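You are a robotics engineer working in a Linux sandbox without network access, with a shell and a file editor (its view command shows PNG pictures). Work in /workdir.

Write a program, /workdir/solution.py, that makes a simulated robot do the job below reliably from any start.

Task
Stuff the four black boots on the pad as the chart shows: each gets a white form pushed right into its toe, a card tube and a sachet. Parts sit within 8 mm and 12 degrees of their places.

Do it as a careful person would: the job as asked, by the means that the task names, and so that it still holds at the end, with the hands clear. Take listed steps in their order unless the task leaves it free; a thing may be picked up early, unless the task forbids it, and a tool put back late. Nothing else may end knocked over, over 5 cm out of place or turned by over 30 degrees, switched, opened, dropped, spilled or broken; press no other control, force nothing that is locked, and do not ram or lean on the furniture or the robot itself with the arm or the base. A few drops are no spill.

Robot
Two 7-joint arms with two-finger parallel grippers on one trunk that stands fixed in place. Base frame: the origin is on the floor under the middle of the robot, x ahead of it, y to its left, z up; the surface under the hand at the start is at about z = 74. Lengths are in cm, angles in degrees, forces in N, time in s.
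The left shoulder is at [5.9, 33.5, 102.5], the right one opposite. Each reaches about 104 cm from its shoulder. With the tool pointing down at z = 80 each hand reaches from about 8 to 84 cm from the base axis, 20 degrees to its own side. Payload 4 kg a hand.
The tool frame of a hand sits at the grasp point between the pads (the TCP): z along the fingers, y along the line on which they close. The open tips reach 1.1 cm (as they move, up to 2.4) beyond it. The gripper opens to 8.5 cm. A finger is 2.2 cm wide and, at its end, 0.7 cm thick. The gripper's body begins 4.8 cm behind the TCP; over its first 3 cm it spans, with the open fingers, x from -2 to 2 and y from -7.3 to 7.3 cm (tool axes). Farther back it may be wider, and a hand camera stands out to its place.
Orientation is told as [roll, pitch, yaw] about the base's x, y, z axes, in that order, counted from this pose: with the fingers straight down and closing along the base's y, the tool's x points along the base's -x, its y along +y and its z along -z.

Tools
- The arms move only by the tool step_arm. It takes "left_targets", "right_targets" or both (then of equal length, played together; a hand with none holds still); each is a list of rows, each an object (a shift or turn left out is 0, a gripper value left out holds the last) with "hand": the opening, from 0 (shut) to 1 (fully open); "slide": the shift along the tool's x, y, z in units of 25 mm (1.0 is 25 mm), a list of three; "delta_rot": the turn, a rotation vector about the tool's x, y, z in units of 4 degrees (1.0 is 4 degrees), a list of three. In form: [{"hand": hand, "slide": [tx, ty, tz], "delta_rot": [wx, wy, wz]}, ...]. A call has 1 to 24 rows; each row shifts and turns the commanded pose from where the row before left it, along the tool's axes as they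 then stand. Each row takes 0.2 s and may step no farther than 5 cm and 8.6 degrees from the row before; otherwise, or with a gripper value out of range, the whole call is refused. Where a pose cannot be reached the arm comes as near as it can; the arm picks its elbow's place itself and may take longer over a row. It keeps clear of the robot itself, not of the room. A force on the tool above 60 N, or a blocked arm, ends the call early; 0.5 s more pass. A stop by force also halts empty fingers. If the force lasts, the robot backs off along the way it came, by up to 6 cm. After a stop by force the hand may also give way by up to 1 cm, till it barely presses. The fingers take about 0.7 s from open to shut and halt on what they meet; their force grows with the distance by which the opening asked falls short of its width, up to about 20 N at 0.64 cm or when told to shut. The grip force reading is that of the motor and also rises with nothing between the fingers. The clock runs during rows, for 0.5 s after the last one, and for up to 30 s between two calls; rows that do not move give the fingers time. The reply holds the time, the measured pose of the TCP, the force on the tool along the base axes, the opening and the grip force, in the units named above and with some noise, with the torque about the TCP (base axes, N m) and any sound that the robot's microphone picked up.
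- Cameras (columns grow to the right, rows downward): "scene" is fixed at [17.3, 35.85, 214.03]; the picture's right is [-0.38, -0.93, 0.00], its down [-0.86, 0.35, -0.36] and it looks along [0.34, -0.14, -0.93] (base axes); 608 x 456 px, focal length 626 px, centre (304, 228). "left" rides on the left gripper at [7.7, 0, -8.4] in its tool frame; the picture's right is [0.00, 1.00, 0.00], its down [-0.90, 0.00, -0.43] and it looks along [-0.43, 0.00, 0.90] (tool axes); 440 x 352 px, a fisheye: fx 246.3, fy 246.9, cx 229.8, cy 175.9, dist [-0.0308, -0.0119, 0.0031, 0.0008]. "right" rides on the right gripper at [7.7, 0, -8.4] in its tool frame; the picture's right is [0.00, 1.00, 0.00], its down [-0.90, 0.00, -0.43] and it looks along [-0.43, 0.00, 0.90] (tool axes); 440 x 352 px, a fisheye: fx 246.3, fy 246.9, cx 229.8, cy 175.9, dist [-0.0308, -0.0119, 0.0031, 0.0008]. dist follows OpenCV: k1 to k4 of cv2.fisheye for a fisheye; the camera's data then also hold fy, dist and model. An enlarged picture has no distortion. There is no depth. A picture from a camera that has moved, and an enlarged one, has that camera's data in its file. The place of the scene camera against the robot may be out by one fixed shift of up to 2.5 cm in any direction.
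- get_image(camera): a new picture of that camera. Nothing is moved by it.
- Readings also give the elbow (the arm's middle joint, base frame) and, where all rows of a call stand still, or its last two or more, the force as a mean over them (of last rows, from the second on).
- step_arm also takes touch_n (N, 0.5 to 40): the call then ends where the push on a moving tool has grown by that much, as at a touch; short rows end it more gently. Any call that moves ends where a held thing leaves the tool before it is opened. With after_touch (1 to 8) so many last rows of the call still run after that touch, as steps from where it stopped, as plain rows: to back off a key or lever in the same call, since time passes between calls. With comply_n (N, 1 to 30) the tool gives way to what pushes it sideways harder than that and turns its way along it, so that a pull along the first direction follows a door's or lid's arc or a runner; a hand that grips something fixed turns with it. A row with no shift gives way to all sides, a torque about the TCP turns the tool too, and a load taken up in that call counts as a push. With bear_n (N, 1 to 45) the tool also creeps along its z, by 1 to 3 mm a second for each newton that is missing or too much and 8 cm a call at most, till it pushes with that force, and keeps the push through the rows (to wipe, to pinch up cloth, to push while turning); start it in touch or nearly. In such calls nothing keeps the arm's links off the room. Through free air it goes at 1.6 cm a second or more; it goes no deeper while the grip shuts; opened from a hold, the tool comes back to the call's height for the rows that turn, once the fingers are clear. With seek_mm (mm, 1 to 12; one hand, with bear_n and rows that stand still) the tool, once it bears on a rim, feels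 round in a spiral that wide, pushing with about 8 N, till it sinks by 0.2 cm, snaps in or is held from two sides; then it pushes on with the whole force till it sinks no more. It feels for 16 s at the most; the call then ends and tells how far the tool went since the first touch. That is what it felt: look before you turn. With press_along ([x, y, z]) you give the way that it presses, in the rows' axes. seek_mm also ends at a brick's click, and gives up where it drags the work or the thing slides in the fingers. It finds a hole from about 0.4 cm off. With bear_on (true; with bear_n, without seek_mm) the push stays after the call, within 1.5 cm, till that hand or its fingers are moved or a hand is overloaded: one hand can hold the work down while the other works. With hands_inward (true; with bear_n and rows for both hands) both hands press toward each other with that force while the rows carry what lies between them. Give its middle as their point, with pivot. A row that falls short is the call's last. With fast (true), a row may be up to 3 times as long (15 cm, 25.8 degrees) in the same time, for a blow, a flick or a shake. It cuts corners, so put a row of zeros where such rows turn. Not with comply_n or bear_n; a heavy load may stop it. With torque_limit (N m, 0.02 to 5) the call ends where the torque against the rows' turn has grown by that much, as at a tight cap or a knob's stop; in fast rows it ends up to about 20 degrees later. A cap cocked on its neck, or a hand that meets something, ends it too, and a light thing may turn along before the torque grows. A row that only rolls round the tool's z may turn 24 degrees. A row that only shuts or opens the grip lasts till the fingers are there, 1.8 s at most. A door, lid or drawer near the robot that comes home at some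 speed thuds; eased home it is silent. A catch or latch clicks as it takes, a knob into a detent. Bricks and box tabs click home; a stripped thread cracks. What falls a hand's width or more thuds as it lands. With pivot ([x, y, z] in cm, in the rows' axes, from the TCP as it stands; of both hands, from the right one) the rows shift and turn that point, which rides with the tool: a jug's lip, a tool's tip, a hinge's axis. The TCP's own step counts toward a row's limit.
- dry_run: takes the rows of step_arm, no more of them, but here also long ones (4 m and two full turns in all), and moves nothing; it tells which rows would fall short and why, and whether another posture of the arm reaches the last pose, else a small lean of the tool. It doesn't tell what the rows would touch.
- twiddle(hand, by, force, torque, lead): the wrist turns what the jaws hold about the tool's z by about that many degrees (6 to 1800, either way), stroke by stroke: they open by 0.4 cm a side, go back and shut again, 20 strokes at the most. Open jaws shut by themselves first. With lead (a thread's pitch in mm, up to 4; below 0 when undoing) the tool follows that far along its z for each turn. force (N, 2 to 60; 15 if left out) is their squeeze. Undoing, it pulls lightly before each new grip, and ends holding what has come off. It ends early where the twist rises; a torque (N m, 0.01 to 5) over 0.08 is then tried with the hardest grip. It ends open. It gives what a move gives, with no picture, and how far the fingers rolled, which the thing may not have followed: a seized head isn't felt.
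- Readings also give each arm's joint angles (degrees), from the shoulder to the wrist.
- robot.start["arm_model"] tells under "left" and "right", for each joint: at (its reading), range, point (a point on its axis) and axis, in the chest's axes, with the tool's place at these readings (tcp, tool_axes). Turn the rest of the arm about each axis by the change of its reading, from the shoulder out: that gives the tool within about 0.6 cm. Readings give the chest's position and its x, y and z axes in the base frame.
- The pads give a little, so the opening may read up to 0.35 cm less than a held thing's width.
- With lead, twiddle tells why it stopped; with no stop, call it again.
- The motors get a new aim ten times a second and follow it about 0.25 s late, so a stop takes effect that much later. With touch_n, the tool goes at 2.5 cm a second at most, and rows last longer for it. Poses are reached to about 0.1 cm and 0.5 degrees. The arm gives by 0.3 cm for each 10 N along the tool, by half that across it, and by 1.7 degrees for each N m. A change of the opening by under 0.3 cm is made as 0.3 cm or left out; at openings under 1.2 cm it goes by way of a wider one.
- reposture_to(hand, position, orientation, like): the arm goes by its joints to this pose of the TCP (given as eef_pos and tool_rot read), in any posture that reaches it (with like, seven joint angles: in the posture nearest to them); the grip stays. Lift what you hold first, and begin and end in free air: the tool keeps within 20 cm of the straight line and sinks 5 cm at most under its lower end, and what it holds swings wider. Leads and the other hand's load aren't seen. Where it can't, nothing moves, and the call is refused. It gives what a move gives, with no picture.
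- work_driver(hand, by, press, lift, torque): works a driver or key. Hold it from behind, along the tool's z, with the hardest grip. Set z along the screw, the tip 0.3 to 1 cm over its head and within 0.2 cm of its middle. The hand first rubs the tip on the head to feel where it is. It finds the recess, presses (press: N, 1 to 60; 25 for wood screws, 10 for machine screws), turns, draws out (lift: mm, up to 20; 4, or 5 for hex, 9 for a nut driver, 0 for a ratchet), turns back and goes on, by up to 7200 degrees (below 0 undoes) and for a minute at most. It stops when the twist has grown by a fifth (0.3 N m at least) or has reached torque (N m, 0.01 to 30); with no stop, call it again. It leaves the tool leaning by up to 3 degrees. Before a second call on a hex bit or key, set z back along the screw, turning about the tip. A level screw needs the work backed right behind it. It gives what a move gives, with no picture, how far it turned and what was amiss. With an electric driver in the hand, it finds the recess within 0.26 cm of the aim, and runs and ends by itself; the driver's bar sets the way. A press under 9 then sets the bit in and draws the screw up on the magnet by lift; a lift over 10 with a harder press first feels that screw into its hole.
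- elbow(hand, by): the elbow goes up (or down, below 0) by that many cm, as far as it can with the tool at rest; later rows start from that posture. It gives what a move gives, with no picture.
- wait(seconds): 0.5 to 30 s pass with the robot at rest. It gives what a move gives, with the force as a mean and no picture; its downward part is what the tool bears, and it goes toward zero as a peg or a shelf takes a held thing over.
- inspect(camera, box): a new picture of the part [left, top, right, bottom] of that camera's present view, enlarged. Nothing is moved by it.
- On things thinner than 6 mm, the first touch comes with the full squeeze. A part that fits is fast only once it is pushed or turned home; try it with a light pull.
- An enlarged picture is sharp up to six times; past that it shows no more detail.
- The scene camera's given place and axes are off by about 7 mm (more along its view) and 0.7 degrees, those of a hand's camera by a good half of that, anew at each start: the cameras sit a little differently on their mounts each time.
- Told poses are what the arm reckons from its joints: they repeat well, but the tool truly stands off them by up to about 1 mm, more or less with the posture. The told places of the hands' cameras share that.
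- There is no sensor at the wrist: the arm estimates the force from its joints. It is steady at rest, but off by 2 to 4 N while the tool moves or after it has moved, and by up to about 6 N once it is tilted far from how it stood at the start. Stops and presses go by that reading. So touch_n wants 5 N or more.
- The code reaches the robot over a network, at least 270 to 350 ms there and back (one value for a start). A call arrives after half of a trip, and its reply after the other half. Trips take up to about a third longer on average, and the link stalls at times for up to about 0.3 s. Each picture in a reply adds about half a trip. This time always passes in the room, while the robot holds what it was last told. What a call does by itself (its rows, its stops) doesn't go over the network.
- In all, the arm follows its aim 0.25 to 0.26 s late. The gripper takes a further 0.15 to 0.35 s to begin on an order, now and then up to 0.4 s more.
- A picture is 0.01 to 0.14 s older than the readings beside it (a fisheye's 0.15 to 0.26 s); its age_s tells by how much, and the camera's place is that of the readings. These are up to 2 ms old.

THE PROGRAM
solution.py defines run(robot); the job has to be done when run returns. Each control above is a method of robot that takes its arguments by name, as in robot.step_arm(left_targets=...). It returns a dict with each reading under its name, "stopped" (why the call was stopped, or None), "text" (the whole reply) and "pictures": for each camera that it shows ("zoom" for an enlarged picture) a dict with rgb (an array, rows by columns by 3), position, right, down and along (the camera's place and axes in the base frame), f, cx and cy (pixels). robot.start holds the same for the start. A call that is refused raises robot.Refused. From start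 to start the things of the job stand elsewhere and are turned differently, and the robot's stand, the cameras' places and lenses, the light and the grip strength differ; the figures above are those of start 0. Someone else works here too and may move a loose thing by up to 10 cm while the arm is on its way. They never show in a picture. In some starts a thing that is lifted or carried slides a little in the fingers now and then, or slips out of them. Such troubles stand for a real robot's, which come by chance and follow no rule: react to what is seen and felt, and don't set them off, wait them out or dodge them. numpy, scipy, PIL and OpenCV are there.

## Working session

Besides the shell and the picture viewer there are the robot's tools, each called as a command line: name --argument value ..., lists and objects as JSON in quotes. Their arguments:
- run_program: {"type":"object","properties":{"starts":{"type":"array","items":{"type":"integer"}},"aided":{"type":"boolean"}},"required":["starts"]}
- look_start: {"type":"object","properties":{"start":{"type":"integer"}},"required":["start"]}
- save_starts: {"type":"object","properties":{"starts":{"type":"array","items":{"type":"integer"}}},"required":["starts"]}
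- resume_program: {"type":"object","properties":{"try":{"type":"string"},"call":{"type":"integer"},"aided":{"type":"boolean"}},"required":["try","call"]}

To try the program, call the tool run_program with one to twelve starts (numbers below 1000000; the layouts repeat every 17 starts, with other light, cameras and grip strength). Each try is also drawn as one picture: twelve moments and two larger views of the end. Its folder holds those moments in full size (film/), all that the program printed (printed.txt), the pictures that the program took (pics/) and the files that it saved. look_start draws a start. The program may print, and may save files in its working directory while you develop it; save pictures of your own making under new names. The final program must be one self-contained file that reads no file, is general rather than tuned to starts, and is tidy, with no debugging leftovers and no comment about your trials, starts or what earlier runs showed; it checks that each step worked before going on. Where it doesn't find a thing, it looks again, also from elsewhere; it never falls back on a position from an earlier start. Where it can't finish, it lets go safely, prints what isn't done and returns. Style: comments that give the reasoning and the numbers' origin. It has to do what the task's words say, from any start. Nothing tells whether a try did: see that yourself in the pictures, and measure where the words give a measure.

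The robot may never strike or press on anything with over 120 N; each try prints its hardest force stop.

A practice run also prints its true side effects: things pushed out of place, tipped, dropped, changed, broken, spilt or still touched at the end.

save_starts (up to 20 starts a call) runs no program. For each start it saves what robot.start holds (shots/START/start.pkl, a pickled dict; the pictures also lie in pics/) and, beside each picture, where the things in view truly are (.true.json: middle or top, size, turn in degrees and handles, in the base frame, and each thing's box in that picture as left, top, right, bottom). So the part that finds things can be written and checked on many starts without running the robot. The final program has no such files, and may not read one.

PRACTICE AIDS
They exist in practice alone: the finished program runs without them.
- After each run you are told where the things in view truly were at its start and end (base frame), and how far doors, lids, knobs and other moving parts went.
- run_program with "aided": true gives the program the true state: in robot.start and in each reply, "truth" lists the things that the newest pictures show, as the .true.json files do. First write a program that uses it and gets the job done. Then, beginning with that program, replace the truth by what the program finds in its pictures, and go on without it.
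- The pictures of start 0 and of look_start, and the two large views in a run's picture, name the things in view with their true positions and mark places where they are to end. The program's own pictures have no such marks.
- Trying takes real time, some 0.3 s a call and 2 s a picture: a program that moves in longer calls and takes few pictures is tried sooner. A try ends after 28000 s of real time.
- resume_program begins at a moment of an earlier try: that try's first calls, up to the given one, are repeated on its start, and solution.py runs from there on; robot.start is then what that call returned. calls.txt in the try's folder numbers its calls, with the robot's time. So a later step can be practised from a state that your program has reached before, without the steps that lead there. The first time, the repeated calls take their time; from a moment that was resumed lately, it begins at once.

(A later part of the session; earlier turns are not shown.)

run_program --starts '[183,184,185,186,187,188,189,190,191,192,193,194]'

```text
start 183: the program ran to its end; ended at 837 s after 422 calls; force stops 0; side effects: none; picture: runs/086_start183/film.png
truly, at the start (base frame, cm): marked boot pad middle [62.7, 20.4, 74.2], turned -96.0 degrees; left black boot middle [64.4, 38.5, 84.2], turned -6.0 degrees; right black boot middle [63.3, 27.4, 84.2], turned -6.0 degrees; left black boot middle [61.9, 13.4, 84.2], turned -6.0 degrees; right black boot middle [60.9, 2.3, 84.2], turned -6.0 degrees; white shoe form middle [51.0, 52.6, 78.9], turned 2.0 degrees; card tube middle [64.7, -13.0, 82.0], turned 173.0 degrees; silica gel sachet middle [48.4, -13.1, 77.1], turned -85.0 degrees; white shoe form middle [50.4, 61.8, 78.9], turned -2.0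 degrees; card tube middle [61.6, -32.4, 82.0], turned -7.0 degrees; silica gel sachet middle [49.0, -20.3, 77.1], turned -85.0 degrees; white shoe form middle [71.7, 53.3, 78.9], turned -8.0 degrees; card tube middle [83.6, -12.8, 82.0], turned -150.0 degrees; silica gel sachet middle [53.4, -12.7, 77.1], turned -85.0 degrees; white shoe form middle [68.9, 68.4, 78.9], turned 33.0 degrees; card tube middle [78.8, -26.8, 82.0], turned 1.0 degrees
truly, at the end (base frame, cm): marked boot pad middle [62.7, 20.4, 74.2], turned -96.0 degrees; left black boot middle [64.5, 38.7, 84.2], turned -7.0 degrees; right black boot middle [63.4, 27.5, 84.2], turned -6.0 degrees; left black boot middle [62.0, 13.5, 84.2], turned -6.0 degrees; right black boot middle [61.0, 2.4, 84.2], turned -6.0 degrees; white shoe form middle [68.5, 38.2, 81.4], turned -8.0 degrees; card tube middle [56.4, 39.7, 85.7], turned -149.0 degrees; silica gel sachet middle [53.3, 3.4, 80.3], turned 174.0 degrees; white shoe form middle [67.3, 27.0, 81.4], turned -5.0 degrees; card tube middle [55.4, 28.4, 85.7], turned -14.0 degrees; white shoe form middle [64.8, 2.0, 81.4], turned -5.0 degrees; card tube middle [52.9, 3.4, 85.7], turned 174.0 degrees; white shoe form middle [66.0, 13.1, 81.4], turned -8.0 degrees; card tube middle [53.7, 14.7, 85.7], turned 24.0 degrees; link plate middle [50.2, 81.6, 77.2], turned 0.0 degrees
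Done: each boot has its form, tube and sachet.

start 184: the program ran to its end; ended at 1345 s after 648 calls; force stops 0; side effects: none; picture: runs/086_start184/film.png
truly, at the start (base frame, cm): marked boot pad middle [48.7, 27.0, 74.2], turned -90.0 degrees; left black boot middle [48.6, 45.2, 84.2], turned 0.0 degrees; right black boot middle [48.6, 34.1, 84.2], turned 0.0 degrees; left black boot middle [48.7, 20.0, 84.2], turned 0.0 degrees; right black boot middle [48.7, 8.9, 84.2], turned 0.0 degrees; white shoe form middle [35.7, 57.8, 78.9], turned 0.0 degrees; card tube middle [51.5, -6.6, 82.0], turned -69.0 degrees; silica gel sachet middle [34.6, -4.1, 77.1], turned -95.0 degrees; white shoe form middle [35.9, 72.5, 78.9], turned 1.0 degrees; card tube middle [48.0, -21.8, 82.0], turned -1.0 degrees; silica gel sachet middle [34.0, -11.3, 77.1], turned -95.0 degrees; white shoe form middle [56.3, 58.3, 78.9], turned -4.0 degrees; card tube middle [78.4, 1.9, 82.0], turned 159.0 degrees; silica gel sachet middle [39.6, -4.5, 77.1], turned -95.0 degrees; white shoe form middle [62.2, 70.7, 78.9], turned 9.0 degrees; card tube middle [65.3, -4.3, 82.0], turned -170.0 degrees
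truly, at the end (base frame, cm): marked boot pad middle [48.8, 27.0, 74.2], turned -90.0 degrees; left black boot middle [48.6, 45.2, 84.2], turned 0.0 degrees; right black boot middle [48.7, 34.1, 84.2], turned 0.0 degrees; left black boot middle [48.7, 20.0, 84.2], turned 0.0 degrees; right black boot middle [48.8, 8.9, 84.2], turned 0.0 degrees; white shoe form middle [52.6, 45.2, 81.4], turned -1.0 degrees; card tube middle [40.2, 45.2, 85.7], turned -79.0 degrees; silica gel sachet middle [40.9, 8.9, 80.3], turned -180.0 degrees; white shoe form middle [52.7, 34.1, 81.4], turned 1.0 degrees; card tube middle [40.5, 8.9, 85.7], turned 46.0 degrees; white shoe form middle [52.6, 20.1, 81.4], turned 0.0 degrees; card tube middle [40.4, 20.1, 85.7], turned -170.0 degrees; white shoe form middle [52.7, 8.9, 81.4], turned 1.0 degrees; card tube middle [40.5, 34.0, 85.7], turned -155.0 degrees; left sole middle [47.5, -50.9, 76.7], turned 0.0 degrees
Trouble: the tube slipped out.
Trouble: the tube slipped out.
Trouble: the hand met something.
Trouble: the hand met something.
Trouble: the hand met something.
Trouble: the hand met something.
Trouble: the hand met something.
Trouble: the hand met something.
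Done: each boot has its form, tube and sachet.

start 185: the program ran to its end; ended at 955 s after 471 calls; force stops 0; side effects: none; picture: runs/086_start185/film.png
truly, at the start (base frame, cm): marked boot pad middle [51.0, 22.4, 74.2], turned -89.0 degrees; left black boot middle [50.7, 40.5, 84.2], turned 1.0 degrees; right black boot middle [50.9, 29.4, 84.2], turned 1.0 degrees; left black boot middle [51.0, 15.3, 84.2], turned 1.0 degrees; right black boot middle [51.2, 4.2, 84.2], turned 1.0 degrees; white shoe form middle [43.1, 52.8, 78.9], turned 1.0 degrees; card tube middle [58.7, -12.1, 82.0], turned -122.0 degrees; silica gel sachet middle [34.2, -7.9, 77.1], turned -92.0 degrees; white shoe form middle [40.4, 62.8, 78.9], turned 1.0 degrees; card tube middle [47.8, -24.2, 82.0], turned 28.0 degrees; silica gel sachet middle [34.0, -15.1, 77.1], turned -92.0 degrees; white shoe form middle [68.0, 53.3, 78.9], turned 2.0 degrees; card tube middle [71.8, -4.6, 82.0], turned -73.0 degrees; silica gel sachet middle [39.2, -8.0, 77.1], turned -92.0 degrees; white shoe form middle [61.2, 65.5, 78.9], turned -26.0 degrees; card tube middle [65.9, -28.6, 82.0], turned 87.0 degrees
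truly, at the end (base frame, cm): marked boot pad middle [51.1, 22.4, 74.2], turned -89.0 degrees; left black boot middle [50.8, 40.5, 84.2], turned 1.0 degrees; right black boot middle [50.9, 29.4, 84.2], turned 1.0 degrees; left black boot middle [51.1, 15.4, 84.2], turned 1.0 degrees; right black boot middle [51.2, 4.2, 84.2], turned 1.0 degrees; card tube middle [42.7, 40.6, 85.7], turned -107.0 degrees; silica gel sachet middle [43.5, 3.8, 80.3], turned -178.0 degrees; card tube middle [42.6, 29.2, 85.7], turned 88.0 degrees; white shoe form middle [55.0, 15.5, 81.4], turned 0.0 degrees; card tube middle [43.0, 15.5, 85.7], turned -88.0 degrees; white shoe form middle [55.0, 4.2, 81.4], turned 2.0 degrees; card tube middle [43.1, 3.9, 85.7], turned 88.0 degrees; left sole middle [52.4, -55.9, 76.7], turned 0.0 degrees; size plug middle [47.7, 81.8, 76.3], turned -90.0 degrees
Done: each boot has its form, tube and sachet.

start 186: the program ran to its end; ended at 793 s after 406 calls; force stops 0; side effects: none; picture: runs/086_start186/film.png
truly, at the start (base frame, cm): marked boot pad middle [64.7, 21.0, 74.2], turned -90.0 degrees; left black boot middle [64.6, 39.2, 84.2], turned 0.0 degrees; right black boot middle [64.6, 28.0, 84.2], turned 0.0 degrees; left black boot middle [64.6, 14.0, 84.2], turned 0.0 degrees; right black boot middle [64.6, 2.8, 84.2], turned 0.0 degrees; white shoe form middle [51.0, 51.2, 78.9], turned 1.0 degrees; card tube middle [65.9, -13.8, 82.0], turned -68.0 degrees; silica gel sachet middle [49.3, -11.7, 77.1], turned -85.0 degrees; white shoe form middle [50.9, 65.6, 78.9], turned -4.0 degrees; card tube middle [60.5, -30.2, 82.0], turned 170.0 degrees; silica gel sachet middle [49.9, -18.8, 77.1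], turned -85.0 degrees; white shoe form middle [74.1, 52.2, 78.9], turned -7.0 degrees; card tube middle [78.8, -11.0, 82.0], turned 14.0 degrees; silica gel sachet middle [54.2, -11.2, 77.1], turned -85.0 degrees; white shoe form middle [68.8, 63.2, 78.9], turned 1.0 degrees; card tube middle [87.8, -24.0, 82.0], turned 34.0 degrees
truly, at the end (base frame, cm): marked boot pad middle [64.7, 21.0, 74.2], turned -90.0 degrees; left black boot middle [64.6, 39.3, 84.2], turned -1.0 degrees; right black boot middle [64.6, 28.1, 84.2], turned 0.0 degrees; left black boot middle [64.6, 14.0, 84.2], turned 0.0 degrees; right black boot middle [64.6, 2.9, 84.2], turned 0.0 degrees; white shoe form middle [68.7, 39.0, 81.4], turned -1.0 degrees; card tube middle [56.7, 39.4, 85.7], turned -10.0 degrees; silica gel sachet middle [56.9, 2.9, 80.3], turned -179.0 degrees; white shoe form middle [68.4, 27.9, 81.4], turned 1.0 degrees; card tube middle [56.4, 14.1, 85.7], turned -161.0 degrees; white shoe form middle [68.5, 2.9, 81.4], turned 2.0 degrees; card tube middle [56.3, 27.9, 85.7], turned -1.0 degrees; white shoe form middle [68.6, 13.9, 81.4], turned -1.0 degrees; card tube middle [56.5, 2.9, 85.7], turned 4.0 degrees; link plate middle [50.2, 81.6, 77.2], turned 0.0 degrees
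Done: each boot has its form, tube and sachet.

start 187: the program ran to its end; ended at 939 s after 473 calls; force stops 0; side effects: none; picture: runs/086_start187/film.png
truly, at the start (base frame, cm): marked boot pad middle [62.2, 16.5, 74.2], turned -90.0 degrees; left black boot middle [62.1, 34.7, 84.2], turned 0.0 degrees; right black boot middle [62.1, 23.5, 84.2], turned 0.0 degrees; left black boot middle [62.1, 9.5, 84.2], turned 0.0 degrees; right black boot middle [62.1, -1.7, 84.2], turned 0.0 degrees; white shoe form middle [50.1, 48.1, 78.9], turned 3.0 degrees; card tube middle [60.7, -14.5, 82.0], turned 77.0 degrees; silica gel sachet middle [44.3, -16.7, 77.1], turned -89.0 degrees; white shoe form middle [50.6, 61.2, 78.9], turned -5.0 degrees; card tube middle [70.3, -31.4, 82.0], turned -39.0 degrees; silica gel sachet middle [44.4, -23.9, 77.1], turned -89.0 degrees; white shoe form middle [69.2, 47.6, 78.9], turned -1.0 degrees; card tube middle [71.9, -14.5, 82.0], turned 111.0 degrees; silica gel sachet middle [49.3, -16.6, 77.1], turned -89.0 degrees; white shoe form middle [79.7, 59.1, 78.9], turned 7.0 degrees; card tube middle [94.4, -15.7, 82.0], turned 95.0 degrees
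truly, at the end (base frame, cm): marked boot pad middle [62.2, 16.5, 74.2], turned -90.0 degrees; left black boot middle [62.1, 34.7, 84.2], turned 0.0 degrees; right black boot middle [62.2, 23.7, 84.2], turned -1.0 degrees; left black boot middle [62.2, 9.6, 84.2], turned 0.0 degrees; right black boot middle [62.1, -1.7, 84.2], turned 0.0 degrees; white shoe form middle [66.2, 34.5, 81.4], turned 0.0 degrees; card tube middle [53.9, 34.8, 85.7], turned 105.0 degrees; silica gel sachet middle [54.3, -1.6, 80.3], turned -179.0 degrees; white shoe form middle [66.3, -1.7, 81.4], turned 2.0 degrees; card tube middle [53.9, 9.5, 85.7], turned -10.0 degrees; white shoe form middle [66.1, 23.6, 81.4], turned 1.0 degrees; card tube middle [54.1, 23.8, 85.7], turned 95.0 degrees; silica gel sachet middle [54.3, 9.5, 80.3], turned -179.0 degrees; white shoe form middle [66.2, 9.5, 81.4], turned -1.0 degrees; card tube middle [54.0, -1.6, 85.7], turned 77.0 degrees; link plate middle [50.2, 76.6, 77.2], turned 0.0 degrees
Trouble: the form slipped out.
Trouble: the tube slipped out.
Done: each boot has its form, tube and sachet.

start 188: the program ran to its end; ended at 1492 s after 654 calls; force stops 0; side effects: stuff form on the floor; picture: runs/086_start188/film.png
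truly, at the start (base frame, cm): marked boot pad middle [53.9, 26.7, 74.2], turned -91.0 degrees; left black boot middle [54.0, 44.9, 84.2], turned -1.0 degrees; right black boot middle [53.9, 33.7, 84.2], turned -1.0 degrees; left black boot middle [53.7, 19.7, 84.2], turned -1.0 degrees; right black boot middle [53.6, 8.5, 84.2], turned -1.0 degrees; white shoe form middle [41.8, 58.9, 78.9], turned -2.0 degrees; card tube middle [49.7, -7.9, 82.0], turned -117.0 degrees; silica gel sachet middle [35.8, -7.7, 77.1], turned -92.0 degrees; white shoe form middle [41.2, 73.1, 78.9], turned -20.0 degrees; card tube middle [70.1, -25.4, 82.0], turned -46.0 degrees; silica gel sachet middle [35.5, -14.9, 77.1], turned -92.0 degrees; white shoe form middle [62.5, 58.8, 78.9], turned 1.0 degrees; card tube middle [72.5, -12.2, 82.0], turned 126.0 degrees; silica gel sachet middle [40.7, -7.9, 77.1], turned -92.0 degrees; white shoe form middle [64.9, 69.7, 78.9], turned 19.0 degrees; card tube middle [61.4, -8.0, 82.0], turned -68.0 degrees
truly, at the end (base frame, cm): marked boot pad middle [53.9, 26.7, 74.2], turned -91.0 degrees; left black boot middle [54.0, 44.9, 84.2], turned -1.0 degrees; right black boot middle [53.9, 33.8, 84.2], turned -1.0 degrees; left black boot middle [53.8, 19.7, 84.2], turned -1.0 degrees; right black boot middle [53.6, 8.5, 84.2], turned -1.0 degrees; white shoe form middle [58.0, 44.9, 81.4], turned -2.0 degrees; card tube middle [45.8, 45.2, 85.7], turned -115.0 degrees; silica gel sachet middle [46.2, 19.9, 80.3], turned -180.0 degrees; card tube middle [70.1, -25.4, 82.0], turned -46.0 degrees; white shoe form middle [57.9, 33.7, 81.4], turned 0.0 degrees; card tube middle [45.8, 20.1, 85.7], turned 109.0 degrees; white shoe form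 middle [57.5, 19.7, 81.4], turned 1.0 degrees; card tube middle [45.9, 33.8, 85.7], turned -70.0 degrees; silica gel sachet middle [40.5, -15.1, 77.1], turned -92.0 degrees; left sole middle [52.4, -50.9, 76.7], turned 0.0 degrees; link plate middle [40.2, 86.6, 77.2], turned 0.0 degrees
Trouble: the form slipped out.
Trouble: the hand met something.
Trouble: no form was found.
Trouble: no form was found.
Not done: boot 4 from the left, from the form on.

start 189: the program ran to its end; ended at 844 s after 412 calls; force stops 0; side effects: none; picture: runs/086_start189/film.png
truly, at the start (base frame, cm): marked boot pad middle [52.2, 16.2, 74.2], turned -95.0 degrees; left black boot middle [53.5, 34.3, 84.2], turned -5.0 degrees; right black boot middle [52.6, 23.2, 84.2], turned -5.0 degrees; left black boot middle [51.5, 9.2, 84.2], turned -5.0 degrees; right black boot middle [50.7, -2.0, 84.2], turned -5.0 degrees; white shoe form middle [40.5, 48.5, 78.9], turned -7.0 degrees; card tube middle [56.0, -20.3, 82.0], turned -129.0 degrees; silica gel sachet middle [42.3, -16.2, 77.1], turned -89.0 degrees; white shoe form middle [42.0, 58.7, 78.9], turned -5.0 degrees; card tube middle [53.7, -36.7, 82.0], turned -65.0 degrees; silica gel sachet middle [42.4, -23.4, 77.1], turned -89.0 degrees; white shoe form middle [62.5, 48.4, 78.9], turned -6.0 degrees; card tube middle [66.3, -17.5, 82.0], turned -128.0 degrees; silica gel sachet middle [47.3, -16.1, 77.1], turned -89.0 degrees; white shoe form middle [65.4, 62.0, 78.9], turned 16.0 degrees; card tube middle [62.8, -29.8, 82.0], turned 161.0 degrees
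truly, at the end (base frame, cm): marked boot pad middle [52.2, 16.1, 74.2], turned -94.0 degrees; left black boot middle [53.5, 34.3, 84.2], turned -4.0 degrees; right black boot middle [52.7, 23.2, 84.2], turned -5.0 degrees; left black boot middle [51.6, 9.1, 84.2], turned -4.0 degrees; right black boot middle [50.7, -2.0, 84.2], turned -4.0 degrees; white shoe form middle [57.6, 34.0, 81.4], turned -7.0 degrees; card tube middle [45.2, 35.1, 85.7], turned -148.0 degrees; silica gel sachet middle [42.7, -1.6, 80.3], turned 177.0 degrees; white shoe form middle [56.4, 22.7, 81.4], turned -4.0 degrees; card tube middle [42.4, -1.6, 85.7], turned -68.0 degrees; white shoe form middle [54.6, -2.3, 81.4], turned -3.0 degrees; card tube middle [44.3, 24.0, 85.7], turned -148.0 degrees; white shoe form middle [55.6, 8.7, 81.4], turned -5.0 degrees; card tube middle [43.5, 9.8, 85.7], turned 158.0 degrees; link plate middle [40.2, 76.6, 77.2], turned 0.0 degrees; left sole middle [52.4, -60.9, 76.7], turned 0.0 degrees
Done: each boot has its form, tube and sachet.

start 190: the program ran to its end; ended at 787 s after 406 calls; force stops 0; side effects: none; picture: runs/086_start190/film.png
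truly, at the start (base frame, cm): marked boot pad middle [49.9, 15.7, 74.2], turned -88.0 degrees; left black boot middle [49.3, 33.8, 84.2], turned 2.0 degrees; right black boot middle [49.6, 22.7, 84.2], turned 2.0 degrees; left black boot middle [50.0, 8.6, 84.2], turned 2.0 degrees; right black boot middle [50.3, -2.5, 84.2], turned 2.0 degrees; white shoe form middle [42.0, 47.6, 78.9], turned 7.0 degrees; card tube middle [54.2, -16.6, 82.0], turned -111.0 degrees; silica gel sachet middle [39.4, -17.9, 77.1], turned -102.0 degrees; white shoe form middle [42.4, 62.3, 78.9], turned -1.0 degrees; card tube middle [63.4, -31.1, 82.0], turned -89.0 degrees; silica gel sachet middle [38.0, -25.0, 77.1], turned -102.0 degrees; white shoe form middle [65.0, 47.4, 78.9], turned -2.0 degrees; card tube middle [71.7, -10.7, 82.0], turned 166.0 degrees; silica gel sachet middle [44.3, -18.9, 77.1], turned -102.0 degrees; white shoe form middle [68.8, 60.9, 78.9], turned 4.0 degrees; card tube middle [73.7, -20.0, 82.0], turned 107.0 degrees
truly, at the end (base frame, cm): marked boot pad middle [49.9, 15.7, 74.2], turned -88.0 degrees; left black boot middle [49.3, 33.8, 84.2], turned 2.0 degrees; right black boot middle [49.7, 22.7, 84.2], turned 2.0 degrees; left black boot middle [50.1, 8.7, 84.2], turned 2.0 degrees; right black boot middle [50.4, -2.4, 84.2], turned 1.0 degrees; white shoe form middle [54.3, -2.3, 81.4], turned 1.0 degrees; card tube middle [41.4, 33.7, 85.7], turned -94.0 degrees; silica gel sachet middle [42.7, -2.6, 80.3], turned -179.0 degrees; card tube middle [42.3, -2.6, 85.7], turned -88.0 degrees; card tube middle [41.4, 22.3, 85.7], turned -163.0 degrees; white shoe form middle [53.9, 8.9, 81.4], turned 1.0 degrees; card tube middle [41.6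, 8.5, 85.7], turned 108.0 degrees; link plate middle [40.2, 76.6, 77.2], turned 0.0 degrees; left sole middle [52.4, -60.9, 76.7], turned 0.0 degrees; size plug middle [47.7, 76.8, 76.3], turned -90.0 degrees; thumb screw middle [47.7, 86.0, 77.4], turned -90.0 degrees
Done: each boot has its form, tube and sachet.

start 191: the program ran to its end; ended at 821 s after 420 calls; force stops 0; side effects: none; picture: runs/086_start191/film.png
truly, at the start (base frame, cm): marked boot pad middle [48.4, 22.3, 74.2], turned -89.0 degrees; left black boot middle [48.1, 40.4, 84.2], turned 1.0 degrees; right black boot middle [48.3, 29.3, 84.2], turned 1.0 degrees; left black boot middle [48.4, 15.2, 84.2], turned 1.0 degrees; right black boot middle [48.6, 4.1, 84.2], turned 1.0 degrees; white shoe form middle [34.6, 53.0, 78.9], turned 3.0 degrees; card tube middle [51.8, -14.0, 82.0], turned -74.0 degrees; silica gel sachet middle [29.6, -11.7, 77.1], turned -78.0 degrees; white shoe form middle [36.8, 63.8, 78.9], turned -9.0 degrees; card tube middle [54.9, -26.0, 82.0], turned 41.0 degrees; silica gel sachet middle [31.0, -18.8, 77.1], turned -78.0 degrees; white shoe form middle [55.4, 53.1, 78.9], turned -2.0 degrees; card tube middle [60.2, -8.5, 82.0], turned 77.0 degrees; silica gel sachet middle [34.4, -10.7, 77.1], turned -78.0 degrees; white shoe form middle [67.6, 63.1, 78.9], turned -1.0 degrees; card tube middle [73.5, -14.4, 82.0], turned -43.0 degrees
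truly, at the end (base frame, cm): marked boot pad middle [48.5, 22.3, 74.2], turned -89.0 degrees; left black boot middle [48.1, 40.4, 84.2], turned 1.0 degrees; right black boot middle [48.3, 29.3, 84.2], turned 1.0 degrees; left black boot middle [48.5, 15.3, 84.2], turned 1.0 degrees; right black boot middle [48.7, 4.1, 84.2], turned 1.0 degrees; white shoe form middle [52.1, 40.6, 81.4], turned 0.0 degrees; card tube middle [40.3, 29.1, 85.7], turned -74.0 degrees; silica gel sachet middle [40.6, 4.0, 80.3], turned -177.0 degrees; white shoe form middle [52.3, 29.3, 81.4], turned 2.0 degrees; card tube middle [40.3, 15.4, 85.7], turned 57.0 degrees; white shoe form middle [52.3, 15.4, 81.4], turned 1.0 degrees; card tube middle [40.0, 40.4, 85.7], turned 76.0 degrees; white shoe form middle [52.5, 4.3, 81.4], turned 2.0 degrees; card tube middle [40.3, 3.9, 85.7], turned -43.0 degrees; left sole middle [47.4, -55.9, 76.7], turned 0.0 degrees; link plate middle [35.2, 81.6, 77.2], turned 0.0 degrees
Done: each boot has its form, tube and sachet.

start 192: the program ran to its end; ended at 864 s after 423 calls; force stops 0; side effects: none; picture: runs/086_start192/film.png
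truly, at the start (base frame, cm): marked boot pad middle [57.2, 11.8, 74.2], turned -92.0 degrees; left black boot middle [57.8, 30.0, 84.2], turned -2.0 degrees; right black boot middle [57.4, 18.8, 84.2], turned -2.0 degrees; left black boot middle [56.9, 4.8, 84.2], turned -2.0 degrees; right black boot middle [56.5, -6.3, 84.2], turned -2.0 degrees; white shoe form middle [46.9, 43.0, 78.9], turned 3.0 degrees; card tube middle [80.6, -16.3, 82.0], turned -4.0 degrees; silica gel sachet middle [50.1, -19.1, 77.1], turned -90.0 degrees; white shoe form middle [46.2, 57.1, 78.9], turned 3.0 degrees; card tube middle [61.9, -38.5, 82.0], turned 13.0 degrees; silica gel sachet middle [50.2, -26.3, 77.1], turned -90.0 degrees; white shoe form middle [66.2, 44.3, 78.9], turned 0.0 degrees; card tube middle [82.4, -28.1, 82.0], turned -163.0 degrees; silica gel sachet middle [55.1, -19.0, 77.1], turned -90.0 degrees; white shoe form middle [67.5, 55.0, 78.9], turned -3.0 degrees; card tube middle [64.0, -23.1, 82.0], turned -104.0 degrees
truly, at the end (base frame, cm): marked boot pad middle [57.2, 11.8, 74.2], turned -92.0 degrees; left black boot middle [57.8, 30.0, 84.2], turned -2.0 degrees; right black boot middle [57.4, 18.9, 84.2], turned -2.0 degrees; left black boot middle [57.0, 4.9, 84.2], turned -2.0 degrees; right black boot middle [56.5, -6.2, 84.2], turned -3.0 degrees; white shoe form middle [60.4, -6.4, 81.4], turned -2.0 degrees; card tube middle [49.1, 19.2, 85.7], turned 9.0 degrees; silica gel sachet middle [48.7, -5.9, 80.3], turned -2.0 degrees; card tube middle [48.9, 5.2, 85.7], turned 11.0 degrees; card tube middle [48.3, -5.9, 85.7], turned -136.0 degrees; white shoe form middle [60.6, 4.7, 81.4], turned 0.0 degrees; card tube middle [49.3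, 30.5, 85.7], turned -106.0 degrees; link plate middle [45.2, 71.6, 77.2], turned 0.0 degrees; link pin middle [44.5, 76.6, 77.4], turned -90.0 degrees; thumb screw middle [52.7, 81.0, 77.4], turned -90.0 degrees; link pin middle [44.5, 81.2, 77.4], turned -90.0 degrees
Done: each boot has its form, tube and sachet.

start 193: the program ran to its end; ended at 782 s after 411 calls; force stops 0; side effects: none; picture: runs/086_start193/film.png
truly, at the start (base frame, cm): marked boot pad middle [53.6, 16.7, 74.2], turned -89.0 degrees; left black boot middle [53.1, 34.9, 84.2], turned 1.0 degrees; right black boot middle [53.4, 23.8, 84.2], turned 1.0 degrees; left black boot middle [53.7, 9.7, 84.2], turned 1.0 degrees; right black boot middle [54.0, -1.4, 84.2], turned 1.0 degrees; white shoe form middle [40.1, 48.2, 78.9], turned 3.0 degrees; card tube middle [55.3, -17.4, 82.0], turned 152.0 degrees; silica gel sachet middle [37.0, -14.5, 77.1], turned -100.0 degrees; white shoe form middle [41.2, 59.7, 78.9], turned -2.0 degrees; card tube middle [47.7, -31.9, 82.0], turned -139.0 degrees; silica gel sachet middle [35.8, -21.6, 77.1], turned -100.0 degrees; white shoe form middle [62.3, 48.9, 78.9], turned 3.0 degrees; card tube middle [67.2, -13.8, 82.0], turned 19.0 degrees; silica gel sachet middle [41.9, -15.3, 77.1], turned -100.0 degrees; white shoe form middle [66.9, 59.1, 78.9], turned 10.0 degrees; card tube middle [66.0, -29.5, 82.0], turned -71.0 degrees
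truly, at the end (base frame, cm): marked boot pad middle [53.7, 16.8, 74.2], turned -89.0 degrees; left black boot middle [53.1, 34.9, 84.2], turned 1.0 degrees; right black boot middle [53.4, 23.9, 84.2], turned 1.0 degrees; left black boot middle [53.8, 9.8, 84.2], turned 1.0 degrees; right black boot middle [54.0, -1.4, 84.2], turned 2.0 degrees; white shoe form middle [56.9, 35.1, 81.4], turned 1.0 degrees; card tube middle [44.9, 34.9, 85.7], turned -163.0 degrees; silica gel sachet middle [46.4, -1.8, 80.3], turned -178.0 degrees; white shoe form middle [57.3, 23.8, 81.4], turned 2.0 degrees; card tube middle [45.6, 9.7, 85.7], turned -137.0 degrees; silica gel sachet middle [45.6, 23.8, 80.3], turned -178.0 degrees; white shoe form middle [57.4, 10.0, 81.4], turned 3.0 degrees; card tube middle [45.2, 23.8, 85.7], turned -11.0 degrees; silica gel sachet middle [46.0, 9.6, 80.3], turned -179.0 degrees; white shoe form middle [58.0, -1.3, 81.4], turned 3.0 degrees; card tube middle [46.0, -1.8, 85.7], turned -70.0 degrees
Done: each boot has its form, tube and sachet.

start 194: the program ran to its end; ended at 786 s after 412 calls; force stops 0; side effects: none; picture: runs/086_start194/film.png
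truly, at the start (base frame, cm): marked boot pad middle [59.5, 17.1, 74.2], turned -90.0 degrees; left black boot middle [59.3, 35.3, 84.2], turned 0.0 degrees; right black boot middle [59.4, 24.1, 84.2], turned 0.0 degrees; left black boot middle [59.5, 10.1, 84.2], turned 0.0 degrees; right black boot middle [59.6, -1.1, 84.2], turned 0.0 degrees; white shoe form middle [51.3, 48.3, 78.9], turned 1.0 degrees; card tube middle [72.6, -15.3, 82.0], turned -163.0 degrees; silica gel sachet middle [48.0, -18.3, 77.1], turned -76.0 degrees; white shoe form middle [52.1, 58.5, 78.9], turned -7.0 degrees; card tube middle [63.0, -28.2, 82.0], turned -94.0 degrees; silica gel sachet middle [49.8, -25.2, 77.1], turned -76.0 degrees; white shoe form middle [71.7, 47.2, 78.9], turned 0.0 degrees; card tube middle [83.2, -11.9, 82.0], turned 82.0 degrees; silica gel sachet middle [52.8, -17.0, 77.1], turned -76.0 degrees; white shoe form middle [72.8, 61.0, 78.9], turned 6.0 degrees; card tube middle [82.4, -20.7, 82.0], turned -158.0 degrees
truly, at the end (base frame, cm): marked boot pad middle [59.6, 17.1, 74.2], turned -90.0 degrees; left black boot middle [59.4, 35.3, 84.2], turned 0.0 degrees; right black boot middle [59.5, 24.1, 84.2], turned 0.0 degrees; left black boot middle [59.5, 10.1, 84.2], turned 0.0 degrees; right black boot middle [59.6, -1.0, 84.2], turned 0.0 degrees; white shoe form middle [63.3, 35.4, 81.4], turned 0.0 degrees; card tube middle [51.1, 35.4, 85.7], turned -164.0 degrees; silica gel sachet middle [51.8, -0.9, 80.3], turned -179.0 degrees; white shoe form middle [63.7, 24.3, 81.4], turned 3.0 degrees; card tube middle [51.4, 24.0, 85.7], turned -108.0 degrees; white shoe form middle [63.6, 10.1, 81.4], turned -1.0 degrees; card tube middle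 [51.4, 10.4, 85.7], turned 8.0 degrees; white shoe form middle [63.7, -0.9, 81.4], turned 2.0 degrees; card tube middle [51.5, -1.1, 85.7], turned 172.0 degrees; link plate middle [50.2, 76.6, 77.2], turned 0.0 degrees; link pin middle [49.5, 81.6, 77.4], turned -90.0 degrees
Done: each boot has its form, tube and sachet.
```

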